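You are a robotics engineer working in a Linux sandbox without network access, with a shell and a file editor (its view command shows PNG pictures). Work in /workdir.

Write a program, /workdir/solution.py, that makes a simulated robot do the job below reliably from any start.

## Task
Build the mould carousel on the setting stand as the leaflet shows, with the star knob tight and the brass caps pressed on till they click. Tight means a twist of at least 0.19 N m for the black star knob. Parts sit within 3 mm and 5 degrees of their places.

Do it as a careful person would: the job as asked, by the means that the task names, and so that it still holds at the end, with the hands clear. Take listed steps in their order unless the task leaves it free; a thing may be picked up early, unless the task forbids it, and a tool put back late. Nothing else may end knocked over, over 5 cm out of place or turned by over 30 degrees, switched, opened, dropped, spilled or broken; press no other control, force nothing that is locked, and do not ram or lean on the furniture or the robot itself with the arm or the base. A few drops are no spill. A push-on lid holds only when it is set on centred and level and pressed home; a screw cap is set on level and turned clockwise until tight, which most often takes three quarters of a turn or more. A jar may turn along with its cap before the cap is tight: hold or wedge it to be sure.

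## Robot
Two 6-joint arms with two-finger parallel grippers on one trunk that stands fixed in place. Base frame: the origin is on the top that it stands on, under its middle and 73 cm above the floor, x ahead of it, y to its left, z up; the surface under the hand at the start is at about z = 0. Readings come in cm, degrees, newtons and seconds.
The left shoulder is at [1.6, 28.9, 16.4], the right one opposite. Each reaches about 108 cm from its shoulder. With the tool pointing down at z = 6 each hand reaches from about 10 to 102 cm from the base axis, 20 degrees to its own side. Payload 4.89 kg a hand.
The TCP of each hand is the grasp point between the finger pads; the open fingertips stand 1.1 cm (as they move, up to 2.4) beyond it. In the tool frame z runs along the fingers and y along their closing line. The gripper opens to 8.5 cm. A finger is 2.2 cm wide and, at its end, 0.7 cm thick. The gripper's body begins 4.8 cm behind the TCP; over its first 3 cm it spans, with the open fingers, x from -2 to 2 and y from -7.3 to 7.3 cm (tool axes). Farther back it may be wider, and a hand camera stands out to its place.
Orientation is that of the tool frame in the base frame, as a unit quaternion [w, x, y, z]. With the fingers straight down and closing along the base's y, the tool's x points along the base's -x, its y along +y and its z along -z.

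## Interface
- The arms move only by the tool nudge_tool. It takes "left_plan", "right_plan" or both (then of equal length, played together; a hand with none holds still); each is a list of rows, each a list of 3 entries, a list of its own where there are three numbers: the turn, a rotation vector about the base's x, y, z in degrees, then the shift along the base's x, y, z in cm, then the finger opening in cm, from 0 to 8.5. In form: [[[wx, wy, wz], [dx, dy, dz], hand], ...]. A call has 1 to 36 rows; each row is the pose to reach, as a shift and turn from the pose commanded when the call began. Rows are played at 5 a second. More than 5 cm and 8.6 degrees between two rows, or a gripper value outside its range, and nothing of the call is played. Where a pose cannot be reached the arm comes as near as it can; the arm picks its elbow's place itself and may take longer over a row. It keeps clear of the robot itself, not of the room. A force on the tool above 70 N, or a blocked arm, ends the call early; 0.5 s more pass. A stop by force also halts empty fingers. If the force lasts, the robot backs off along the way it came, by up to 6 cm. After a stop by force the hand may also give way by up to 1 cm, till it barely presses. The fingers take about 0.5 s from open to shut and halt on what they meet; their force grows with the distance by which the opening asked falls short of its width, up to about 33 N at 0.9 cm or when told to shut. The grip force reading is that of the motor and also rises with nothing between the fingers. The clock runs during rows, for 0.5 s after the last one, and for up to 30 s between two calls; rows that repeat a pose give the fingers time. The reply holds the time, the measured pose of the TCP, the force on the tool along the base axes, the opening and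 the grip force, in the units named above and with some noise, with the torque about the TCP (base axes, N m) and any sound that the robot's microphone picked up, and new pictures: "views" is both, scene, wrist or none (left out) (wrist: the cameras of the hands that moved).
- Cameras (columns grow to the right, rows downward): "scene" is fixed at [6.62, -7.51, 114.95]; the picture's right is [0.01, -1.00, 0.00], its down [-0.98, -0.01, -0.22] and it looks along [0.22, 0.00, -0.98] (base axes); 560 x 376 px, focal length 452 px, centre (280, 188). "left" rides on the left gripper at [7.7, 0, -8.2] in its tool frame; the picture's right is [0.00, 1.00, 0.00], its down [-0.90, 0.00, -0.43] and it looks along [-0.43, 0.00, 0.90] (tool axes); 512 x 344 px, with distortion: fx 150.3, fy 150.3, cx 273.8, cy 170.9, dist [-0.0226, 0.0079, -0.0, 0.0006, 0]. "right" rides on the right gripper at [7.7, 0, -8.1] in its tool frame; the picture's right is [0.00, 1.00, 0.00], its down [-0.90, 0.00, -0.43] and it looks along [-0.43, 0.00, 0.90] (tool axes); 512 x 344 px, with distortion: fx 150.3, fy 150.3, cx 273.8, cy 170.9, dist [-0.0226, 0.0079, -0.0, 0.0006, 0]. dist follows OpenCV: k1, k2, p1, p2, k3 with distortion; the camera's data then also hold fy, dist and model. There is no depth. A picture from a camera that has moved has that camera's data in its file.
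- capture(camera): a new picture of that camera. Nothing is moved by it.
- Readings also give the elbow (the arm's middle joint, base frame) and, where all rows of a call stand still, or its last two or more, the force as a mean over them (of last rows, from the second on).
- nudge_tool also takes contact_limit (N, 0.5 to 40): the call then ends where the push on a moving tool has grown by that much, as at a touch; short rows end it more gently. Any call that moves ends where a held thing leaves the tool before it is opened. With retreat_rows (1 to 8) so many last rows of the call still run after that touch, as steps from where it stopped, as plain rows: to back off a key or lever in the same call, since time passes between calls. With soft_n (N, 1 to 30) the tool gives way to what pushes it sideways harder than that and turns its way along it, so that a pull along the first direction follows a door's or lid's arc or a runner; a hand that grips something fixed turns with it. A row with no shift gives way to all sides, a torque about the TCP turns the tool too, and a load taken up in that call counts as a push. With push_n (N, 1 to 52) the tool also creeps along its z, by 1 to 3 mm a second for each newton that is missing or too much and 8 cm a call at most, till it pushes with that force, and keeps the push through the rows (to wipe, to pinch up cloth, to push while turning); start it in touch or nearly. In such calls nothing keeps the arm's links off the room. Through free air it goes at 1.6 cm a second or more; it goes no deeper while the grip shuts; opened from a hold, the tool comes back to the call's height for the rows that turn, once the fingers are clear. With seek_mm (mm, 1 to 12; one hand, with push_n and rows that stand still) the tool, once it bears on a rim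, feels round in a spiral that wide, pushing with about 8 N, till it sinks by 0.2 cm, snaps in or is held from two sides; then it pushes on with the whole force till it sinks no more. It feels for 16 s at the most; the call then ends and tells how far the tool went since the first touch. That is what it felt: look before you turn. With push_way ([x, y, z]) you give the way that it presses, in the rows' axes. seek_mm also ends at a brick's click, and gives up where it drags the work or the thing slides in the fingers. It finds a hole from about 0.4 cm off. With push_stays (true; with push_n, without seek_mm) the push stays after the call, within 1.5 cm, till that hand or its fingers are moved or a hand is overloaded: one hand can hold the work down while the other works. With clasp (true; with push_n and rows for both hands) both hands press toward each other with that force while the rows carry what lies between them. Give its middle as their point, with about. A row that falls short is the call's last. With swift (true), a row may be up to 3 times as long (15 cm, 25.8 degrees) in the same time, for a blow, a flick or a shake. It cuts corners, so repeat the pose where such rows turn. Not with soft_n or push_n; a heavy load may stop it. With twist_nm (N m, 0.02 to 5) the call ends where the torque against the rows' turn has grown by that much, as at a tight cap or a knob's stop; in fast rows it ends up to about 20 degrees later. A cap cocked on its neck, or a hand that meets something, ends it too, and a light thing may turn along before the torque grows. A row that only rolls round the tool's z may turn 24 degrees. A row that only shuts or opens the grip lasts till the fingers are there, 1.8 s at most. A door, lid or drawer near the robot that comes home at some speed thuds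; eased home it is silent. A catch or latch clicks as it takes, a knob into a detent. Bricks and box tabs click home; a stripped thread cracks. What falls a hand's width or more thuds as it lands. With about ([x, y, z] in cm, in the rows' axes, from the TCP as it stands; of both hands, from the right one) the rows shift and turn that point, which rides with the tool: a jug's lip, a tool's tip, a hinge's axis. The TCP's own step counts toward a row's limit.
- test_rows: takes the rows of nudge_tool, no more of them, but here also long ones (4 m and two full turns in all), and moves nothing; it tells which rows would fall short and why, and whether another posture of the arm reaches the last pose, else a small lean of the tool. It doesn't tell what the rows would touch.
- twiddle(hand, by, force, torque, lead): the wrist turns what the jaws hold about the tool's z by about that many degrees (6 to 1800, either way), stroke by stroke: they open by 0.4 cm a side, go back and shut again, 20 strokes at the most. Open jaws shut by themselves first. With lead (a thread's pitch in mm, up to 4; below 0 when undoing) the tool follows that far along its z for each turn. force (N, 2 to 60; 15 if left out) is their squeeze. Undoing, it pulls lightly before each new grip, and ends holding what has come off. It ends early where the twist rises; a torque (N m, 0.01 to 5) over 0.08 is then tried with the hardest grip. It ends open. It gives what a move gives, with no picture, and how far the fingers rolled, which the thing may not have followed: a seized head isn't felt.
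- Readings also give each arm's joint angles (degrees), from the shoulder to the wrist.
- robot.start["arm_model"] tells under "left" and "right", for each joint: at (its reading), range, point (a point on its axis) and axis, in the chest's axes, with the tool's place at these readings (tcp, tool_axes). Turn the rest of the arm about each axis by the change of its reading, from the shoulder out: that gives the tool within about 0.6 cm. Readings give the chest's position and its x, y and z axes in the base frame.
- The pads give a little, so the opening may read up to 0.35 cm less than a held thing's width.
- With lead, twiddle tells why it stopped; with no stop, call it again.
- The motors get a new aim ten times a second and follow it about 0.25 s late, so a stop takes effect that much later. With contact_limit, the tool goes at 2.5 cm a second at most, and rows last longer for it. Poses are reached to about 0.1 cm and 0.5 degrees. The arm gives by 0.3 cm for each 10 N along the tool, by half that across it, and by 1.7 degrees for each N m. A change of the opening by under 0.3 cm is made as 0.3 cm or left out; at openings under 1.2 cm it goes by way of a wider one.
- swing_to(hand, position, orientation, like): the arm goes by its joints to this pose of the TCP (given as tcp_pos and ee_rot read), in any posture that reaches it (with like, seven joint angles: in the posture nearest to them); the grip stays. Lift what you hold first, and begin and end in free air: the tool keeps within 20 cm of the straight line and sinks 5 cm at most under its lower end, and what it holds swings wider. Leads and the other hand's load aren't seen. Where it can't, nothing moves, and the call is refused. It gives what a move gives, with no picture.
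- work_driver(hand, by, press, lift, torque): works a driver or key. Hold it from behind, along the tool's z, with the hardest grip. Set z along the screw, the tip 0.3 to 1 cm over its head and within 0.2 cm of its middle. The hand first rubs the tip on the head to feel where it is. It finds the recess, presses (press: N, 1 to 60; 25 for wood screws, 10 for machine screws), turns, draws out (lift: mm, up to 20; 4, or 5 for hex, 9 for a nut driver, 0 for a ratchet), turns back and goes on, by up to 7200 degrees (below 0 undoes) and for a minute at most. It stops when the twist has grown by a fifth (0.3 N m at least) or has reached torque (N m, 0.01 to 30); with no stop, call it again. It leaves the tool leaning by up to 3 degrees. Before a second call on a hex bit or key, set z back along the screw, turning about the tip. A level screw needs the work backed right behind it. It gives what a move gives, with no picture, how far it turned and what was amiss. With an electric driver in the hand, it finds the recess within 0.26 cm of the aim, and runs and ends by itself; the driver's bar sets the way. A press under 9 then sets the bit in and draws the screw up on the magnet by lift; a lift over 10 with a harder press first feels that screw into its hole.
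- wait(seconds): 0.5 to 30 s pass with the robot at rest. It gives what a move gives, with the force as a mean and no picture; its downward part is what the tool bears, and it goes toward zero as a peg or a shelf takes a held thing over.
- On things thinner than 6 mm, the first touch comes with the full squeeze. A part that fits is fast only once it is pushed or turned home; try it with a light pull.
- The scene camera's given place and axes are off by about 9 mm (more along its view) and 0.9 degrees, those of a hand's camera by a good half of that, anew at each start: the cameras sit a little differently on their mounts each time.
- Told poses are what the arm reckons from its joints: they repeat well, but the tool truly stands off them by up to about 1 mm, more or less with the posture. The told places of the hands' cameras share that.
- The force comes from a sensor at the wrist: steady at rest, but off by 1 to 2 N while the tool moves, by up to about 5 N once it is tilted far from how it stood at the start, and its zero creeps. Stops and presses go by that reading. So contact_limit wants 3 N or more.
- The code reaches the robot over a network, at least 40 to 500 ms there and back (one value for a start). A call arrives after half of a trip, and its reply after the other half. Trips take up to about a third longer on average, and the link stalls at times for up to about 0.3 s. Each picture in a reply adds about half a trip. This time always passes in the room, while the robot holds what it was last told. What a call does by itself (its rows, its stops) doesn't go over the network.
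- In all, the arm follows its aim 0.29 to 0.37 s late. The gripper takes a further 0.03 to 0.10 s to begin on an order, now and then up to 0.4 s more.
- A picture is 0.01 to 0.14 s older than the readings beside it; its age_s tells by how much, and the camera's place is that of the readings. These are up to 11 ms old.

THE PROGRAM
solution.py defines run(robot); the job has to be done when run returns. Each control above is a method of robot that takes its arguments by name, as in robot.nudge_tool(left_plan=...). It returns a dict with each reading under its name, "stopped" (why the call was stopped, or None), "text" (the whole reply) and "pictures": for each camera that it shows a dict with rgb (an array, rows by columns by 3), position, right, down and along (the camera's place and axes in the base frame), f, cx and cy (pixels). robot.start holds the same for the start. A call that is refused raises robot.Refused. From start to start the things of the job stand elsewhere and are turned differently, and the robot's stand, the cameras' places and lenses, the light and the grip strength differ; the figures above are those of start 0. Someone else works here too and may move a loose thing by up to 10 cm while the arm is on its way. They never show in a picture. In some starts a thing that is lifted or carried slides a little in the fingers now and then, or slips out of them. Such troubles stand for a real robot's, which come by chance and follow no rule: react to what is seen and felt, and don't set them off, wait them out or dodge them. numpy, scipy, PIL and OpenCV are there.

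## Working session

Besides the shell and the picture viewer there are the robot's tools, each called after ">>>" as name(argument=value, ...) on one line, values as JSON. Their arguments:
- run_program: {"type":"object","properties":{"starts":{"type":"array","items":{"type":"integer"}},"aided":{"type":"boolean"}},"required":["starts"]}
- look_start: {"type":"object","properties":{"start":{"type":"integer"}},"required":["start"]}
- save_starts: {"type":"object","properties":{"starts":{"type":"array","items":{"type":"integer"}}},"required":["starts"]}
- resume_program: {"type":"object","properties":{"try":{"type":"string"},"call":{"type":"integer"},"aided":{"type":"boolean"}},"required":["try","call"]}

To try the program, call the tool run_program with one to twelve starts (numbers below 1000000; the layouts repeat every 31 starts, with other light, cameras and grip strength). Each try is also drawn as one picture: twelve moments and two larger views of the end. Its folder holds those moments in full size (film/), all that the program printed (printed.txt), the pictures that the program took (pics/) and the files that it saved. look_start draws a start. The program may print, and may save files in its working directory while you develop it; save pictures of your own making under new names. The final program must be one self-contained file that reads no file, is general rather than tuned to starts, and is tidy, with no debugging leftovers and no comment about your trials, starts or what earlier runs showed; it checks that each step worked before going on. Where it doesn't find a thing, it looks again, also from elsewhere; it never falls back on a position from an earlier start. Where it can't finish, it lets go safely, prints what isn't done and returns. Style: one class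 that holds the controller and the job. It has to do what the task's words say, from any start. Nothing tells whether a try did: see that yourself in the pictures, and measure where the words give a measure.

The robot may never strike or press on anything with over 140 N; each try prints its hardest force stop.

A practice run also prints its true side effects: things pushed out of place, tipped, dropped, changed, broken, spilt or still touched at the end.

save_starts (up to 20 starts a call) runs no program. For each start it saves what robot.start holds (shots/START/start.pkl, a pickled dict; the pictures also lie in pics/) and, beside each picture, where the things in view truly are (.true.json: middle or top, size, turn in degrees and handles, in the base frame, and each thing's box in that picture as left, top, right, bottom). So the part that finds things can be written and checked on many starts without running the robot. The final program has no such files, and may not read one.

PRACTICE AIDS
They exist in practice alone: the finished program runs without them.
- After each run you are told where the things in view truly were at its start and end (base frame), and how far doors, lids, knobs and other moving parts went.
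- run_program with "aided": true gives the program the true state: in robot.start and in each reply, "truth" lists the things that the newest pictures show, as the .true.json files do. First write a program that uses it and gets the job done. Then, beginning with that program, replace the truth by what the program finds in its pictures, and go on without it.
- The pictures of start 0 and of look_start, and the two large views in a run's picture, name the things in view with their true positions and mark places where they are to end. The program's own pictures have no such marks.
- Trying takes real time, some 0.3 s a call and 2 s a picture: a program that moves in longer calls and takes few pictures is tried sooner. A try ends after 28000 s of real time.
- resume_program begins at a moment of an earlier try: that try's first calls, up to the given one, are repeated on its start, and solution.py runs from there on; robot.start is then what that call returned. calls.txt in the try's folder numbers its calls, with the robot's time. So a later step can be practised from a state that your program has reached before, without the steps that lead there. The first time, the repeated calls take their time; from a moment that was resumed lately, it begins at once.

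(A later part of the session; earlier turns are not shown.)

```bash
cd /workdir && cat src/h_pick.py
```

```text
    # ------------------------------------------------------------------ taking and carrying

    def load_spheres(self, hand):
        """Spheres in the tool frame that cover what the hand holds, or None."""
        if self.held is None or self.held.hand != hand:
            return None
        part = PARTS[self.held.thing.kind]
        size = min(max(part.height / 2, 0.7), 1.2)
        rim = (part.foot - 0.7 * size) * self.heading(np.linspace(0, 360, int(4 * part.foot) + 1)[1:])
        centres = np.vstack([rim + z * UP for z in np.arange(0.6 * size, part.height + 0.1, 1.4 * size)])
        if self.held.thing.kind == "plate":
            centres = np.vstack([centres, 0.45 * rim + 0.4 * UP]
                                + [PIN_CIRCLE * self.heading(FIFTHS) + z * UP for z in (2.5, 4.5, 6.5)])
        return np.column_stack([self.held.offset + centres @ self.held.axes.T, np.full(len(centres), size)])

    def grip_point(self, kind, axes):
        """Where a part's foot lies in the tool frame when it is taken standing, with these tool axes."""
        part, lean = PARTS[kind], axes[..., 2, 0]
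        along = -FINGER_HALF_WIDTH * np.clip(1.5 * lean, -0.8, 0.8)
        drop = part.hold + np.abs(lean) * (FINGER_HALF_WIDTH - np.abs(along))
        tip = np.stack([along, 0 * along, self.fingertip(part.width) + 0 * along], -1)
        onward = np.cross(axes[..., :, 1], UP) * np.sign(lean)[..., None]
        deeper = 0.3 * min(part.height, 3) * lean[..., None] ** 2 * np.einsum("...ij,...i->...j", axes, onward)
        return tip - drop[..., None] * axes[..., 2, :] + deeper

    def turning_point(self, kind, tilts, pitches):
        """Where a fallen part's foot lies in the tool frame, for fingers that clear the table at both tilts."""
        angles = np.radians(np.stack(pitches, -1))
        ups = np.stack([np.sin(angles), -np.cos(angles)], -1)
        heights = (ups[..., 1] * self.fingertip(PARTS[kind].width) - FINGER_HALF_WIDTH * np.abs(ups[..., 0])
                   + [np.subtract(*self.posture(kind, tilt)) for tilt in tilts])
        return np.insert(np.linalg.solve(ups, heights[..., None])[..., 0], 1, 0.0, axis=-1)

    @staticmethod
    def rise(kind):
        """How far over its grip the hand looks at a part."""
        return (PIN_HEIGHT if kind == "plate" else PARTS[kind].height) - PARTS[kind].hold + 3.5

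    def rate(self, hand, tcp, axes, opening, shifts, ignore):
        """The cost of rows of poses from which the hand has to get to all these shifts; inf where it can't."""
        joints = self.joints_for(hand, tcp, axes)
        spare = np.where(np.isfinite(joints).all(1), 1.2, -1.0)
        for shift in shifts:
            free = spare > 0
            shifted = self.joints_for(hand, (tcp + shift)[free], axes[free])
            spare[free] = np.minimum(spare[free], self.clearance(hand, shifted, opening, ignore))
        stretch = np.maximum(0.6 - joints[:, 2], 0)
        return np.where(spare > 0, 3 * (1.2 - spare) + 0.3 * np.abs(joints[:, 5]) + 4 * stretch, np.inf)

    def failure_cost(self, tcp, axes):
        """The cost of rows of poses for the setbacks that the hand has had there; two rule a pose out."""
        count = sum((np.linalg.norm(tcp - failed_tcp, axis=1) < 3) & (np.abs(axes - failed_axes).max((1, 2)) < 0.5)
                    for failed_tcp, failed_axes in self.failed_poses)
        return np.array([0, 9, np.inf])[np.minimum(count, 2)]

    def standing_grips(self, thing, pitches, period):
        """Rows of ways to take a standing part.

        Each has the tool's axes, the part's foot in the base frame and in the tool frame, the part's yaw,
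        a cost, and the part's tilt and the tool's pitch at which the part is put down.
        """
        period = {"plate": 36, "knob": 60}.get(thing.kind, period)
        turns, pitches = (v.ravel() for v in np.meshgrid(np.arange(0, 360, period), pitches))
        axes = self.tool(thing.yaw + turns + 30 * (thing.kind == "knob"), pitches)
        return axes, thing.place, self.grip_point(thing.kind, axes), thing.yaw, np.abs(pitches) / 12, 0, pitches

    def turning_grips(self, thing, period):
        """Ways to take a fallen part so that a change of pitch stands it up, or lays it down if it is upside down."""
        kind, tilt, middling = thing.kind, thing.tilt, TURNING_PITCHES.mean()
        period = {"knob": 60}.get(kind, period) if tilt == 180 else 180
        turns, pitches = (v.ravel() for v in np.meshgrid(np.arange(0, 360, period), TURNING_PITCHES))
        goal = min(FALLEN[kind]) if tilt == 180 else 0
        backward = pitches > middling if tilt == 180 or kind == "sleeve" else turns == 0
        yaws = thing.yaw + turns + np.where(backward, 0, 180)
        after = pitches + np.where(backward, goal - tilt, tilt - goal)
        turnable = np.abs(after - middling) <= np.ptp(TURNING_PITCHES) / 2
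        return (self.tool(thing.yaw + turns + 30 * (period == 60), pitches),
                self.foot_for(kind, self.middle(thing), yaws, tilt),
                self.turning_point(kind, (tilt, goal), (pitches, after)), yaws,
                np.abs(pitches + after - 2 * middling) / 24 + 6 * ~turnable,
                np.where(turnable, goal, tilt), np.where(turnable, after, pitches))

    def endwise_grips(self, thing):
        """Ways to take a lying part by its two ends, which serve only to move it."""
        height = PARTS[thing.kind].height
        turns, pitches = (v.ravel() for v in np.meshgrid([90, 270], TURNING_PITCHES))
        axes = self.tool(thing.yaw + turns, pitches)
        offsets = (self.fingertip(height) - 0.9) * UP - height / 2 * self.frame(thing.yaw, thing.tilt)[:, 2] @ axes
        return axes, thing.place, offsets, thing.yaw, 9 + np.abs(pitches) / 24, thing.tilt, pitches

    def grips(self, thing, leaning):
        """Sets of ways to take a part, the usual ones first; there are none under the plate."""
        part = PARTS[thing.kind]
        if self.overhung(thing):
            return
        if not thing.tilt:
            yield self.standing_grips(thing, PITCHES if leaning else [0], 15)
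            if leaning:
                yield self.standing_grips(thing, TURNING_PITCHES, 2.5)
        else:
            yield self.turning_grips(thing, 15)
            if thing.tilt == 180:
                yield self.turning_grips(thing, 2.5)
            elif abs(part.height - part.width) < 0.6:
                yield self.endwise_grips(thing)

    def best_grip(self, hand, thing, leaning, liked=None):
        """The best way for this hand to take a part; its cost is inf if there is none."""
        opening = PARTS[thing.kind].width + 2 * FINGER_GAP
        shifts = np.linspace(0.2 * UP, self.rise(thing.kind) * UP, 4)
        for axes, feet, offsets, yaws, costs, tilts, pitches in self.grips(thing, leaning):
            tcp = feet - np.einsum("nij,nj->ni", axes, offsets)
            costs = costs + self.failure_cost(tcp, axes) + self.rate(hand, tcp, axes, opening, shifts, [thing])
            if liked is not None:
                costs -= 1.5 * (np.abs(axes - liked).max((1, 2)) < 0.1)
            best = costs.argmin()
            if np.isfinite(costs[best]):
                yaw, tilt, pitch = (v[best] for v in np.broadcast_arrays(yaws, tilts, pitches))
                return SimpleNamespace(cost=costs[best], tcp=tcp[best], axes=axes[best], offset=offsets[best],
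                                       yaw=yaw, tilt=tilt, pitch=pitch)
        return SimpleNamespace(cost=np.inf)

    def take(self, hand, thing, leaning):
        """Looks at a part from close above, takes it and lifts it."""
        kind, width, lift, liked = thing.kind, PARTS[thing.kind].width, self.rise(thing.kind) * UP, None
        for _ in range(4):
            grip = self.best_grip(hand, thing, leaning, liked)
            if np.isinf(grip.cost):
                raise Setback(f"no room to take the {kind}")
            tcp, axes = self.pose(hand)
            over_it = np.linalg.norm(grip.tcp + lift - tcp) < 1.2 and np.abs(grip.axes - axes).max() < 0.1
            if over_it and liked is not None:
                break
            self.opening[hand] = width + 2 * FINGER_GAP
            self.last_seen, self.trying = thing.place, (grip.tcp, grip.axes)
            self.travel(hand, grip.tcp + lift, grip.axes)
            if not any(thing is shown for shown in self.notice(self.take_picture(hand))) or thing.doubtful:
                thing.votes -= 4
                raise Setback(f"the {kind} is not where it was seen")
            liked = grip.axes
        else:
            raise Setback(f"the {kind} does not keep its place")
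        self.go(hand, grip.tcp + lift, grip.axes, 0.1)
        if self.lower(hand, self.pose(hand)[0][2] - grip.tcp[2]) and self.pose(hand)[0][2] > grip.tcp[2] + 0.2:
            self.slide(hand, lift)
            thing.votes -= 2
            raise Setback(f"the fingers met something on the way to the {kind}")
        if np.linalg.norm(self.pose(hand)[0] - grip.tcp) > 0.5:
            self.failed_poses.append(self.trying)
            raise Setback(f"the arm fell short of the {kind}")
        self.set_fingers(hand, width - 1.3)
        if not self.gripping(hand, kind):
            self.set_fingers(hand, width + 2 * FINGER_GAP)
            self.slide(hand, lift)
            thing.votes -= 2
            raise Setback(f"the fingers did not close on the {kind}")
        picture = self.take_picture(hand)
        tcp, axes = self.pose(hand)
        place = np.append((tcp + axes @ grip.offset)[:2], thing.place[2])
        swing = 4.0 if kind in ("plate", "knob") and not thing.tilt else 0.0
        place, yaw = self.fit_resting([picture], kind, place, grip.yaw, 0.25, swing, thing.tilt)
        error = axes.T @ (place - tcp) - grip.offset
        self.held = SimpleNamespace(hand=hand, thing=thing, offset=grip.offset + error * [1, 0, 1], aside=error[1],
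                                    axes=axes.T @ self.frame(yaw, thing.tilt), tilt=grip.tilt, pitch=grip.pitch,
                                    seating=None)
        self.loose, self.trying = [other for other in self.loose if other is not thing], None
        if self.slide(hand, lift, step=2.0)["stopped"] or not self.gripping(hand, kind):
            raise Setback(f"the {kind} did not come up with the hand")

    def gripping(self, hand, kind):
        return -0.6 < self.readings[hand + "_gripper_width"] - PARTS[kind].width < 0.65

    def foot(self):
        """Where the held part's foot is."""
        tcp, axes = self.pose(self.held.hand)
        return tcp + axes @ self.held.offset

    def check_hold(self):
        """Looks how far the held part has slid down in the fingers; gives a picture of what lies beyond it."""
        hand, kind = self.held.hand, self.held.thing.kind
        if not self.gripping(hand, kind):
            raise Setback(f"the {kind} has left the fingers")
        picture, part, axes = self.take_picture(hand), PARTS[kind], self.pose(hand)[1]
        place = self.foot() + self.held.aside * axes[:, 1]
        found = self.fit([picture], kind, place - 0.5 * UP, axes @ self.held.axes, [[0, 0, 0.8, 0, 0, 0]])[0]
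        self.note("slip", kind, (place - found)[2], self.held.offset.copy(), self.held.aside)
        if (place - found)[2] > 0.12:
            self.held.offset += axes.T @ (found - place)
        rim = found + (part.foot + 0.15) * self.heading(np.arange(0, 360, 20.0))
        picture.clear &= ~self.covered(picture, np.vstack([rim, rim + part.height * UP]))
        return picture

    def let_go(self, lift):
        """Opens the fingers and rises; gives the part, at the place where it was left."""
        hand, thing = self.held.hand, self.held.thing
        thing.place, thing.yaw = self.foot(), self.yaw_of(self.pose(hand)[1] @ self.held.axes)
        self.held = None
        self.set_fingers(hand, PARTS[thing.kind].width + 1.2)
        self.slide(hand, lift * UP, step=2.5)
        return thing

    def free_spots(self, kind, near):
        """Places on the table with room round them for a part and a hand, the nearest and roomiest first."""
        xs, ys = np.arange(14, self.back_wall - 10, 3.0), np.arange(self.side_wall + 12, 50, 3.0)
        spots = np.stack(np.broadcast_arrays(xs[:, None], ys, 0.0), -1).reshape(-1, 3)
        room = np.minimum(self.things_distance(spots + 0.3 * UP), self.room_distance(spots) - 4) - PARTS[kind].foot
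        headroom = np.minimum(self.things_distance(spots + 12 * UP), self.room_distance(spots + 12 * UP))
        free = (room > 0.5) & (np.linalg.norm(spots - self.stand.place, axis=1) > CLEAR_RADIUS + 3)
        cost = (np.linalg.norm(spots - near, axis=1) - 6 * np.minimum(room, 5) - 5 * np.minimum(headroom, 11)
                + 60 * (room < 1.5))
        for blocked in self.blocked_spots:
            cost += 90 * (np.hypot(*(spots - blocked).T[:2]) < PARTS[kind].foot + 6)
        return spots[free][np.argsort(cost[free])]

    def best_landing(self, taker):
        """TCP and tool axes that put the held part on a free spot, if possible one where this hand can take it well."""
        hand, kind, tilt = self.held.hand, self.held.thing.kind, self.held.tilt
        axes, landings = self.tool(np.arange(0, 360, 20.0), self.held.pitch), []
        for spot in self.free_spots(kind, self.foot() * [1, 1, 0])[:150]:
            place = spot + self.posture(kind, tilt)[0] * UP
            tcp = place - axes @ self.held.offset
            cost = self.rate(hand, tcp, axes, PARTS[kind].width + 1.2, (0.5 * UP, self.rise(kind) * UP), ())
            best = cost.argmin()
            if np.isfinite(cost[best]):
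                there = SimpleNamespace(kind=kind, place=place, tilt=tilt, yaw=self.yaw_of(axes[best] @ self.held.axes))
                retaking = min(self.best_grip(taker, there, False).cost, 20)
                if cost[best] < 4 and retaking < 2:
                    return tcp[best], axes[best]
                landings.append((cost[best] + retaking, tcp[best], axes[best]))
        if not landings:
            raise Setback(f"no free spot for the {kind}")
        return min(landings, key=lambda landing: landing[0])[1:]

    def set_aside(self, taker):
        """Puts the held part on the table, as upright as the grip allows, where this hand can take it well."""
        hand, kind, tilt = self.held.hand, self.held.thing.kind, self.held.tilt
        lift, rest = self.rise(kind), self.posture(kind, tilt)[0]
        tcp, axes = self.best_landing(taker)
        self.travel(hand, tcp + lift * UP, axes)
        self.lower(hand, self.foot()[2] - rest + 0.1)
        if not self.gripping(hand, kind):
            raise Setback(f"the {kind} has left the fingers")
        if self.foot()[2] > rest + 0.7:
            self.blocked_spots.append(self.foot())
            self.slide(hand, lift * UP)
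            self.check_hold()
            raise Setback(f"something stands where the {kind} was to be put down")
        thing = self.let_go(lift)
        thing.place[2], thing.distance, thing.doubtful, thing.tilt = rest, np.inf, bool(thing.tilt), tilt
        self.loose.append(thing)

    def huddle(self, thing):
        """A loose part and those that all but touch it."""
        return [other for other in self.loose if np.linalg.norm(self.middle(other) - self.middle(thing))
                < self.extent(thing)[0] + self.extent(other)[0] + 1.5]

    def best_shove(self, hand, thing):
        """The best way for this hand's shut fingers to push a part to a place with more room."""
        middle, radius, touching = self.middle(thing), self.extent(thing)[0], self.huddle(thing)
        yaws, pitches, turns, lengths = (v.ravel() for v in np.meshgrid(
            np.arange(0, 360, 15), (-40, -20, 0, 20, 40, 55, 65, 72), (0, 70, 90, 110, 180, 250, 270, 290), (5, 9)))
        axes, ways = self.tool(yaws, pitches), self.heading(yaws + turns)
        along, lean = axes[:, :, 2], np.abs(axes[:, 2, :1])
        tips = middle - (radius + 1.7) * ways + 0.8 * along * [1, 1, 0] + (0.25 + FINGER_HALF_WIDTH * lean) * UP
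        tcp, sweep, back = tips - self.fingertip(0) * along, (lengths[:, None] + 1) * ways, -7 * along
        track = middle + 0.4 * UP + np.linspace(0 * ways, lengths[:, None] * ways, 6)
        gaps = np.minimum(self.things_distance(track, touching), self.room_distance(track))
        ends = track[[0, -1]] * [1, 1, 0]
        before, room = np.min([*(self.things_distance(ends + z * UP, touching) for z in (0.4, 5.3, 12)),
                               self.room_distance(ends) - 4,
                               *(np.hypot(*(ends - SHOULDER * side).T[:2]).T - 18 for side in MIRROR.values())], 0)
        cost = (2 * np.maximum(8 - room, 0) + np.abs(pitches) / 40 + 1.5 * (turns % 180 == 0) + 0.2 * lengths
                + self.failure_cost(tcp, axes))
        cost[(gaps.min(0) < min(gaps[0, 0], PARTS[thing.kind].foot) - 0.4) | (room < before + 1)] = np.inf
        coming = [share * back for share in (0, 0.33, 0.67, 1)]
        going = [share * sweep + out * back for share in (0.33, 0.67, 1) for out in (0, 0.5, 1)]
        for shifts, ignore in ((coming, ()), (going, touching)):
            left = np.isfinite(cost)
            cost[left] += self.rate(hand, tcp[left], axes[left], 0.0, [shift[left] for shift in shifts], ignore) / 2
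        best = cost.argmin()
        return SimpleNamespace(cost=cost[best], hand=hand, thing=thing, tcp=tcp[best], axes=axes[best],
                               sweep=sweep[best], back=back[best])

    def shove(self, thing):
        """Pushes a part out of a place where it cannot be taken, and looks where it has got to."""
        huddle = [one for one in self.huddle(thing) if one.kind != "plate" or one is thing]
        plan = min((self.best_shove(hand, one) for one in huddle for hand in HANDS),
                   key=lambda one: one.cost + 6 * (one.thing is not thing))
        self.note("shove", thing.kind, self.middle(thing), plan.cost, plan.hand, self.middle(plan.thing), plan.sweep, plan.back)
        self.last_seen = thing.place
        if np.isinf(plan.cost):
            thing.votes -= 4
            raise Setback(f"no room to take the {thing.kind}")
        self.failed_poses.append((plan.tcp, plan.axes))
        self.opening[plan.hand] = 0.0
        self.travel(plan.hand, plan.tcp + plan.back, plan.axes)
        self.go(plan.hand, plan.tcp + plan.back, plan.axes, 0.1)
        if not self.slide(plan.hand, -plan.back, step=0.4, contact_limit=6)["stopped"]:
            self.slide(plan.hand, plan.sweep, step=0.3, contact_limit=10)
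        self.slide(plan.hand, plan.back - 0.05 * plan.sweep, step=1.5)
        self.loose = [other for other in self.loose if not any(other is one for one in huddle)]
        self.opening[plan.hand] = 8.5
        self.search(thing.kind, self.middle(thing) + plan.sweep)
```

```bash
cd /workdir && cat src/f_see.py
```

```text
    # ------------------------------------------------------------------ outlines

    @classmethod
    @cache
    def outline(cls, kind):
        """Points, tangents (anticlockwise from above) and roles of a thing's edges, in its own frame."""
        def loop(radius, z, role, count, centre=np.zeros(3), dip=0.0):
            angles = np.arange(count) * 360 / count + np.array([[0], [0.01]])
            radii = radius - dip * (1 + np.cos(np.radians(6 * angles))) / 2
            here, onward = centre + z * UP + radii[..., None] * cls.heading(angles)
            return here, onward - here, np.full(count, role)

        def polygon(corners, role, count):
            shares = np.linspace(0.04, 0.96, count)[:, None]
            sides = list(zip(corners, np.roll(corners, -1, 0)))
            return (np.vstack([a + shares * (b - a) for a, b in sides]),
                    np.repeat([b - a for a, b in sides], count, 0), np.full(4 * count, role))

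        part = PARTS.get(kind)
        if kind == "leaflet":
            slope = np.radians(LEAFLET_SLOPE)
            rise = LEAFLET_LENGTH * np.array([np.cos(slope), 0, np.sin(slope)])
            half = np.array([0, LEAFLET_WIDTH / 2, 0])
            loops = [polygon(np.array([half, -half, rise - half, rise + half]), MARK, 30)]
        elif kind == "stand":
            corners = part.foot * cls.heading(np.arange(45, 360, 90.0))
            loops = [polygon(corners + part.height * UP, TOP_EDGE, 14), polygon(corners, BOTTOM_EDGE, 7),
                     loop(DISC_RADIUS, DISC_TOP, MARK, 48)]
        elif kind == "plate":
            loops = [loop(part.top, part.height, TOP_EDGE, 72), loop(part.foot, 0, BOTTOM_EDGE, 24),
                     loop(0.95, HUB_HEIGHT, MARK, 16)]
            loops += [loop(0.33, part.height, MARK, 16, INDEX_CIRCLE * cls.heading(a)) for a in FIFTHS + 36]
        elif kind == "knob":
            loops = [loop(part.top, KNOB_RIM, TOP_EDGE, 72, dip=KNOB_DIP),
                     loop(part.foot, KNOB_UNDERSIDE, BOTTOM_EDGE, 72, dip=KNOB_DIP),
                     loop(KNOB_HUB, 0, BOTTOM_EDGE, 36), loop(STUD_RADIUS, 0, UNDER_MARK, 12)]
        else:
            loops = [loop(part.top, CAP_RIM if kind == "cap" else part.height, TOP_EDGE, 48),
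                     loop(part.foot - 0.06, 0.08, BOTTOM_EDGE, 32), loop(part.bore or CAP_SOCKET, 0, UNDER_MARK, 20)]
            if part.bore:
                loops.append(loop(part.bore, part.height, MARK, 24 if part.bore > 0.5 else 12))
        points, tangents, roles = (np.concatenate(column) for column in zip(*loops))
        return points, tangents / np.linalg.norm(tangents, axis=1, keepdims=True), roles

    def flanks(self, foot, radius, flare, heights, eye):
        """Points and tangents of the two lines that bound an upright cone or rod, as seen from eye."""
        x, y, z = eye - foot
        cosine = (radius - flare * z) / max(np.hypot(x, y), 1e-6)
        sides = [-1, 1] if abs(cosine) < 1 else []
        angles = np.arctan2(y, x) + np.repeat(sides, len(heights)) * np.arccos(np.clip(cosine, -1, 1))
        outward = self.heading(np.degrees(angles))
        tangents = UP - flare * outward
        return foot + radius * outward + np.tile(heights, len(sides))[:, None] * tangents, tangents

    def visible_edges(self, kind, eye):
        """Points, tangents, roles and silhouette flags of the edges that face an eye, in the thing's own frame."""
        if kind == "carousel":
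            pieces = [self.visible_edges("plate", eye)]
            for thing in self.fitted:
                if thing.pin is not None:
                    offset = (PIN_CIRCLE * self.heading(FIFTHS[thing.pin])
                              + (PARTS[thing.kind].seat - PARTS["plate"].seat) * UP)
                    points, *rest = self.visible_edges(thing.kind, eye - offset)
                    pieces.append((points + offset, *rest))
            return [np.concatenate(column) for column in zip(*pieces)]
        part = PARTS.get(kind)
        flare = (part.foot - part.top) / part.height if kind == "cup" else 0.0
        points, tangents, roles = self.outline(kind)
        side = ((np.cross(tangents, UP) + flare * UP) * (eye - points)).sum(1) > 0
        face = (eye[2] > points[:, 2]) == np.isin(roles, (TOP_EDGE, MARK))
        rim = np.isin(roles, (TOP_EDGE, BOTTOM_EDGE))
        shown = face | (side & rim) | (kind == "leaflet")
        pieces = [(points[shown], tangents[shown], roles[shown], (rim & (face != side))[shown])]
        rods = []
        if kind == "plate":
            rods = [(foot, PIN_RADIUS, np.arange(0.8, 5, 0.6)) for foot in PIN_CIRCLE * self.heading(FIFTHS)]
        elif kind in ("sleeve", "cup", "cap"):
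            rods = [(np.zeros(3), part.foot, np.arange(0.25, part.height - 0.2, 0.3))]
        elif kind == "knob":
            rods = [(np.zeros(3), KNOB_HUB, np.arange(0.15, KNOB_UNDERSIDE, 0.15)),
                    (np.zeros(3), part.foot - 0.05, np.arange(KNOB_UNDERSIDE + 0.15, KNOB_RIM, 0.2))]
        for foot, radius, heights in rods:
            points, tangents = self.flanks(foot, radius, flare, heights, eye)
            pieces.append((points, tangents, np.full(len(points), FLANK), np.full(len(points), kind != "plate")))
        points, *rest = (np.concatenate(column) for column in zip(*pieces))
        shown = np.ones(len(points), bool)
        if kind == "knob" and eye[2] > KNOB_RIM:
            under = np.maximum(KNOB_UNDERSIDE - points[:, 2:], 0) / (eye[2] - points[:, 2:])
            shown = (under[:, 0] == 0) | (np.hypot(*(points + under * (eye - points)).T[:2]) > part.foot)
        return [column[shown] for column in (points, *rest)]

    def trace(self, picture, kind, place, axes):
        """The edges that a picture can show of a thing at this pose: own points, pixels, outward normals."""
        own, tangents, roles, silhouette = self.visible_edges(kind, (self.camera_pose(picture)[0] - place) @ axes)
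        points = place + own @ axes.T
        pixels = self.project(picture, points)
        along = self.project(picture, points + 0.01 * tangents @ axes.T) - pixels
        normals = along[:, ::-1] * [-1, 1] / (np.linalg.norm(along, axis=1, keepdims=True) + 1e-9)
        normals *= np.sign((normals * (pixels - self.project(picture, points.mean(0)))).sum(1, keepdims=True))
        shown = self.sample(picture.clear, pixels) > 0.5
        return SimpleNamespace(own=own[shown], pixels=pixels[shown], normals=normals[shown],
                               silhouette=silhouette[shown], roles=roles[shown], share=shown.mean())

    def edge_strength(self, picture, pixels, normals, reach=0.7):
        """How sharply the colour changes across these edge points, from 0 to 1."""
        inner, outer = (self.sample(picture.tone, pixels + side * reach * normals) for side in (-1, 1))
        step = np.linalg.norm(inner - outer, axis=-1)
        return step / (step + 2.0)

    def fit(self, pictures, kind, place, axes, moves):
        """The pose near the given one whose outline lies best on the pictures' edges.

        Each row of moves is a shift and a turn: the largest change that is tried in that way.
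        """
        moves = np.array(moves, float)
        ticks = {1: 21, 2: 11, 3: 9, 4: 7}[len(moves)]
        grid = np.stack(np.meshgrid(*[np.linspace(-1, 1, ticks)] * len(moves)), -1).reshape(-1, len(moves))
        for _ in range(9):
            changes = grid @ moves
            places, frames = place + changes[:, :3], self.turn(changes[:, 3:]) @ axes
            score, widest = -1e-6 * np.abs(grid).sum(1), 0.0
            for picture in pictures:
                edges = self.trace(picture, kind, place, axes)
                if len(edges.own) < 8:
                    continue
                pixels = self.project(picture, places[:, None] + edges.own @ frames.transpose(0, 2, 1))
                across = np.abs(((pixels - edges.pixels) * edges.normals).sum(-1))
                stride = np.median(across.max(0)) / (ticks - 1)
                score += self.edge_strength(picture, pixels, edges.normals, np.clip(stride, 0.7, 6)).sum(1)
                widest = max(widest, stride)
            place, axes = places[score.argmax()], frames[score.argmax()]
            if widest < 0.04:
                break
            moves *= 2.8 / (ticks - 1)
        return place, axes

    def fit_resting(self, pictures, kind, place, yaw, span, swing=0.0, tilt=0):
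        """Place and yaw of a thing at this tilt, searched within span and swing."""
        axes = self.frame(yaw, tilt)
        lever = PARTS[kind].height / 2 * axes[:, 2] if tilt else np.zeros(3)
        moves = [[span, 0, 0, 0, 0, 0], [0, span, 0, 0, 0, 0]]
        if swing:
            moves.append([*np.cross(lever, np.radians(swing) * UP), 0, 0, swing])
        place, axes = self.fit(pictures, kind, place, axes, moves)
        return place, self.yaw_of(axes)

    @staticmethod
    def coloured(picture, kind):
        low_green, high_green, low_blue, high_blue = PARTS[kind].colour
        return ((picture.green > low_green) & (picture.green < high_green)
                & (picture.blue > low_blue) & (picture.blue < high_blue))

    def face(self, thing):
        """Points on a thing's top face, or within its body when it has fallen."""
        part = PARTS[thing.kind]
        own = (part.height * (0.7 if thing.tilt else 1) * UP
               + (part.top + part.bore) / 2 * self.heading(np.arange(0, 360, 20.0)))
        return thing.place + own @ self.frame(thing.yaw, thing.tilt).T

    def looks_like(self, picture, thing, expected, lost=False):
        """Whether the picture shows this thing; an expected one, or a lost one by the stand, may be hemmed in."""
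        kind, part, place, axes = thing.kind, PARTS[thing.kind], thing.place, self.frame(thing.yaw, thing.tilt)
        by_stand = (expected or lost) and np.hypot(*(place - self.stand.place)[:2]) < PARTS["plate"].foot + 1.5
        edges = self.trace(picture, kind, place, axes)
        if edges.share < (0.6 if expected else 0.8):
            return False
        pixels, normals = edges.pixels[edges.silhouette], edges.normals[edges.silhouette]
        colour = self.coloured(picture, kind)
        band = max(2.8, 0.3 * picture.focal[0] / np.linalg.norm(place - self.camera_pose(picture)[0]))
        face, around = self.project(picture, self.face(thing)), pixels + band * normals
        bright = picture.tone.mean(2)
        if expected:
            colour |= picture.rgb.max(2) > GLARE
        if kind == "knob" or (expected and thing.tilt):
            colour |= bright < (0.86 if expected else 0.75) * np.median(self.sample(bright, around))
        if not (self.sample(colour, face).mean() > (0.5 if expected else 0.7)
                and self.sample(colour, pixels - 1.5 * normals).mean() > (0.35 if expected else 0.5)
                and (by_stand or self.sample(picture.table, around).mean() > (0.25 if expected else 0.55))
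                and self.sample(colour, around).mean() < (0.6 if expected else 0.3)
                and np.median(self.edge_strength(picture, pixels, normals)) > 0.17):
            return False
        shade = np.log(np.median(self.sample(bright, pixels - 1.5 * normals))
                       / np.median(self.sample(bright, pixels + 2 * band * normals)))
        if thing.tilt:
            return kind != "knob" or shade < -0.08
        middle = self.project(picture, place + part.height * UP + 0.1 * self.heading(FIFTHS))
        hole = np.log(np.median(self.sample(bright, face)) / self.sample(bright, middle).mean())
        if kind == "knob":
            lobed = self.match(picture, kind, place, axes, TOP_EDGE) - self.match(
                picture, kind, place, self.frame(thing.yaw + 30), TOP_EDGE)
            return shade < -0.08 and (expected or hole < 0.08) and lobed > 0.075
        if part.bore:
            dark = hole > 0.04 or kind == "collar" or self.sample(colour, middle).mean() < 0.6
            return dark and self.match(picture, kind, place, axes, MARK) > 0.2
        return {"plate": shade > 0.05, "stand": shade < 0.05}.get(kind, True)

    def likeness(self, pictures, thing):
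        """How well a thing's outline, the table just outside it and a cap's dark socket agree with the pictures."""
        total, axes = 0.0, self.frame(thing.yaw, thing.tilt)
        for picture in pictures:
            edges = self.trace(picture, thing.kind, thing.place, axes)
            if edges.silhouette.any():
                pixels, normals = edges.pixels[edges.silhouette], edges.normals[edges.silhouette]
                outside, inside = (self.sample(picture.table, pixels + side * normals).mean() for side in (2, -2))
                total += self.edge_strength(picture, edges.pixels, edges.normals).mean() + 0.3 * (outside - inside)
            sight = thing.place - self.camera_pose(picture)[0]
            if thing.kind == "cap" and edges.share > 0.8 and sight @ axes[:, 2] > 0.12 * np.linalg.norm(sight):
                rings = thing.place + np.multiply.outer([0.2, 0.75], self.heading(np.arange(0, 360, 30.0))) @ axes.T
                socket, face = self.sample(picture.tone.mean(2), self.project(picture, rings))
                total += np.clip(np.log(np.median(face) / np.quantile(socket, 0.25)) - 0.03, -0.1, 0.2)
        return total

    def match(self, picture, kind, place, axes, role):
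        """The mean strength of the picture's edges under these edges of a thing."""
        edges = self.trace(picture, kind, place, axes)
        strength = self.edge_strength(picture, edges.pixels, edges.normals)[edges.roles == role]
        return strength.mean() if len(strength) else 0.0

    def spot(self, picture, kinds, lost=()):
        """The things of these kinds that the picture shows; lost kinds may have fallen over or lie on the plate."""
        lens = self.camera_pose(picture)[0]
        reach = min(1.2 * lens[2] + 10, 50)
        found = []

        def worth_a_look(kind, spot):
            return (np.linalg.norm(spot[:2] - lens[:2]) < reach - 4 and not self.hidden(picture, spot, kind)
                    and all(one.kind != kind or np.linalg.norm(self.middle(one) - spot) > 2 for one in found))

        for kind in kinds:
            for thing in self.loose:
                if thing.kind == kind and thing.votes > 1 and worth_a_look(kind, self.middle(thing)):
                    seen = self.settle([picture], kind, self.middle(thing), thing.tilt, [thing.yaw])
                    if self.looks_like(picture, seen, np.linalg.norm(seen.place - thing.place) < 0.6):
                        found.append(seen)
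            spots = self.patches(picture, kind, 0.0, reach)
            if kind in lost:
                spots = self.by_the_stand(picture, kind, spots, reach)
            for spot in spots:
                if worth_a_look(kind, spot):
                    fits = [self.settle([picture], kind, spot, tilt)
                            for tilt in [0, *(FALLEN.get(kind, ()) if kind in lost else ())]]
                    fits = [seen for seen in fits if self.looks_like(picture, seen, False, kind in lost)]
                    found += sorted(fits, key=lambda seen: -self.likeness([picture], seen))[:1]
        for seen in found:
            seen.picture, seen.distance = picture, np.linalg.norm(seen.place - lens)
        return found

    def patches(self, picture, kind, level, reach):
        """The spots at this level over which the picture shows a patch of this part's colour and size."""
        part, lens, cell = PARTS[kind], self.camera_pose(picture)[0], 0.25
        xs = np.arange(max(lens[0] - reach, -8), min(lens[0] + reach, self.back_wall + 3), cell)
        ys = np.arange(max(lens[1] - reach, self.side_wall - 3), lens[1] + reach, cell)
        ground = np.stack(np.broadcast_arrays(xs[:, None], ys, level), -1)
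        colour = self.sample(self.coloured(picture, kind) & picture.clear,
                             self.project(picture, ground + 0.65 * part.height * UP))
        radius = part.top + 0.7 if kind == "stand" else (part.foot + part.top) / 2
        half = int((radius + 1.2) / cell)
        away = cell * np.hypot(*np.mgrid[-half:half + 1, -half:half + 1])
        body = (away < 0.9 * radius) & (away > max(part.bore if part.height < 2 else 0, radius - 2.5))
        around = (away > radius + 0.4) & (away < radius + 1.2)
        response = cv2.filter2D(colour, -1, body / body.sum() - around / around.sum(), borderType=cv2.BORDER_CONSTANT)
        return ground[(response == ndimage.maximum_filter(response, 15)) & (response > 0.4)]

    def by_the_stand(self, picture, kind, spots, reach):
        """Adds the patches on the stand's foot, and on its disc or the fitted plate, to those on the table."""
        part = PARTS[kind]
        level, radius = (PARTS["ring"].seat, PARTS["plate"].foot) if self.plate() else (DISC_TOP, DISC_RADIUS)
        low, high = (self.patches(picture, kind, height, reach) for height in (PARTS["stand"].height, level))
        spots = np.vstack([spots[self.foot_distance(spots) > 0], low[self.foot_distance(low) <= 0],
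                           high[np.hypot(*(high - self.stand.place).T[:2]) < radius]])
        gaps = [self.post_distance(spots + 0.6 * part.height * UP, *post) for post in self.posts(self.loose)]
        return spots[np.min(gaps, 0) > 0.3 * min(part.foot, part.height)]

    def settle(self, pictures, kind, spot, tilt=0, yaws=range(0, 360, 40)):
        """The thing of this kind and tilt that fits the pictures best, with its middle about over spot."""
        lying, fits = 0 < tilt < 180, []
        for yaw in yaws if lying else [0.0]:
            place = self.foot_for(kind, spot, yaw, tilt)
            span = 0.5 + 0.15 * PARTS[kind].height + 0.6 * (kind == "stand")
            swing = 22 if lying else {"knob": 30, "stand": 45}.get(kind, 0)
            if kind == "plate":
                place = self.fit_resting(pictures, kind, place, yaw, 1.5)[0]
                yaw = self.yaw_of(self.fit(pictures, kind, place, np.eye(3), [[0, 0, 0, 0, 0, 36]])[1])
                span, swing = 0.2, 3
            place, yaw = self.fit_resting(pictures, kind, place, yaw, span, swing, tilt)
            fits.append(SimpleNamespace(kind=kind, place=place, yaw=yaw, tilt=tilt))
        return max(fits, key=lambda seen: self.likeness(pictures, seen)) if lying else fits[0]

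    def hidden(self, picture, place, kind):
        """Whether the leaflet or the carousel is between the camera and this place."""
        lens = self.camera_pose(picture)[0]
        sight = np.linspace(place + PARTS[kind].height * UP, lens, 100)
        if self.leaflet is not None and (self.room_distance(sight) < 0).any():
            return True
        if self.stand is None:
            return False
        return any((self.post_distance(sight, *post) < 0).any() for post in self.posts(self.loose) if post[2] > 1)
```

```bash
cd /workdir && python3 lg.py 033_start111 a 318:350 | cut -c1-230; python3 lg.py 033_start111 n 350:520 | cut -c1-200 | head -60
```

```text
318 723s r nudg 2 {} [ 30.58 -24.64  15.05] [-0.2 -0.5  0.2] [ 0.07 -0.03  0.02] 5.16 
319 724s r nudg 2 {} [ 30.41 -24.6   15.12] [-0.5 -0.5  0.4] [ 0.08 -0.07  0.02] 5.16 
320 725s r nudg 2 {} [ 30.61 -24.63  15.04] [-0.4  0.   0.1] [ 0.   -0.06  0.01] 5.16 
321 728s r nudg 28 {'contact_limit': 5} [ 30.6  -24.65  14.25] [-0.6  0.2  0.8] [-0.01 -0.12  0.04] 5.16  8 : the force on the tool changed 
  n down [ 0.07 -0.06  6.38]
322 730s r nudg 26 {'contact_limit': 10} [ 30.65 -24.66  13.56] [1.3 0.3 0.7] [ 0.03 -0.08  0.  ] 5.04  9 : the force on the tool changed 
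  n down [ 0.13 -0.07  5.69]
323 743s r nudg 3 {'push_n': 9, 'seek_mm': 4} [ 31.69 -24.6    9.42] [-0.4 -0.3  2.4] [ 0.08 -0.07  0.02] 5.04  touch: [1.12, 0.03, -3.88]  3 : it sank and bears again
  n seek [ 1.07 -0.01  1.55]
324 760s r nudg 3 {'push_n': 9, 'seek_mm': 4} [ 31.52 -24.57   9.26] [-0.5  1.2  9.5] [ 0.09 -0.13  0.02] 5.01  touch: [-0.2, 0.03, -0.16]
  n seek [0.91 0.03 1.39]
325 764s r nudg 9 {'contact_limit': 20} [ 31.44 -24.57  16.47] [0.5 0.7 0.1] [-0.09  0.05  0.01] 5.01 
  n slip ring -0.38 [0.05 0.   2.27] 0.0
  n aim [0.03 0.01 5.  ] -0.97
327 765s r nudg 2 {} [ 30.51 -24.61  15.12] [2.1 0.  1.2] [ 0.14 -0.08  0.04] 5.01 
328 766s r nudg 2 {} [ 30.51 -24.64  15.13] [3.8 1.2 0.9] [ 0.1  -0.14  0.02] 5.01 
329 767s r nudg 2 {} [ 30.51 -24.61  15.09] [ 5.4 -0.2  1.6] [ 0.1  -0.05  0.02] 5.01 
330 768s r nudg 2 {} [ 30.48 -24.62  15.07] [7.7 0.6 1.8] [ 0.02 -0.18  0.03] 5.01 
331 772s r nudg 28 {'contact_limit': 5} [ 30.6  -24.56  13.25] [ 6.3  0.5 -0.8] [ 0.01 -0.14  0.01] 5.01  12 : the force on the tool changed 
  n down [0.16 0.05 5.38]
332 774s r nudg 23 {'contact_limit': 10} [ 30.55 -24.61  12.54] [ 4.6  0.8 -0.8] [ 0.05 -0.15  0.01] 5.01  9 : the force on the tool changed 
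  n down [0.13 0.   4.67]
333 799s r nudg 3 {'push_n': 9, 'seek_mm': 7} [ 31.42 -24.3    9.22] [-1.5  1.3  7.6] [ 0.13 -0.09  0.04] 5.01  touch: [0.85, 0.34, -0.04]
  n seek [0.97 0.32 1.35]
334 816s r nudg 3 {'push_n': 9, 'seek_mm': 7} [ 30.81 -24.15   9.24] [ 0.7 -3.   6.6] [ 0.11 -0.04  0.  ] 5.01  touch: [-0.62, 0.14, 0.0]
  n seek [0.36 0.46 1.37]
335 820s r nudg 9 {'contact_limit': 20} [ 30.72 -24.07  16.51] [-0.2 -0.3  0. ] [ 0.05 -0.04  0.01] 5.01 
  n SETBACK the ring does not slide on
336 821s r nudg 3 {} [ 30.73 -24.06  16.59] [-0.1 -0.2 -0.7] [ 0.05 -0.03  0.01] 5.01 
337 825s r nudg 16 {} [32.02 -1.72  6.47] [ 0.4 -0.4  0.4] [0.07 0.05 0.02] 5.01 
338 828s r nudg 20 {'contact_limit': 5} [32.07 -1.71  3.62] [-0.2 -0.3  1.7] [ 0.05 -0.05  0.03] 5.01  14 : the force on the tool changed 
339 830s r nudg 3 {} [32.04 -1.72  7.84] [-0.2 -0.5 -0.4] [ 0.08 -0.04  0.01] 5.01 
  n slip ring 1.41 [0.05 0.   2.27] 0.0
  n SETBACK something stands where the ring was to be put down
341 832s r nudg 5 {} [40.99 -1.73  7.98] [-0.4 -0.6  0.4] [ 0.07 -0.07  0.01] 5.01 
342 836s r nudg 20 {'contact_limit': 5} [41.05 -1.76  3.67] [ 0.5 -0.4  1.3] [0.07 0.03 0.04] 5.01  20 : the force on the tool changed 
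343 838s r nudg 2 {} [41.05 -1.76  3.67] [ 0.7 -0.5  0.9] [0.08 0.08 0.03] 6.44 
344 839s r nudg 3 {} [41.05 -1.74  7.89] [-0.3 -0.4  0.7] [ 0.08 -0.06  0.01] 6.44 
345 840s r nudg 2 {} [40.97 -1.8   6.47] [ 0.1 -0.6  1.3] [ 0.08 -0.01  0.01] 6.84 
  n SETBACK the ring is not where it was seen
347 843s r nudg 7 {} [40.98 -1.8   6.47] [-0.4 -0.9  0.8] [ 0.14 -0.08  0.  ] 6.84 
  n SETBACK the ring is not where it was seen
349 847s r nudg 13 {} [41.02 -1.84  6.46] [ 0.  -0.6  1.5] [ 0.1  -0.02  0.02] 6.84 
  n SETBACK the ring is not where it was seen
  n SETBACK the ring is not where it was seen
  n examined cup [  6.74 -60.84   0.  ] -0.0 0 2 3 [2.33 1.16 1.29]
  n slip ring -0.16 [0.1 0.  2.3] 0.03
  n aim [ 0.08 -0.02  5.  ] -1.76
  n down [0.03 0.03 6.4 ]
  n down [ 0.03 -0.    6.29]
  n seek [-0.22 -0.07 -0.12]
  n seen ring right
  s 9 ('ring', 4) 442
  n SETBACK no loose ring is to be seen
  n SETBACK no loose ring is to be seen
```

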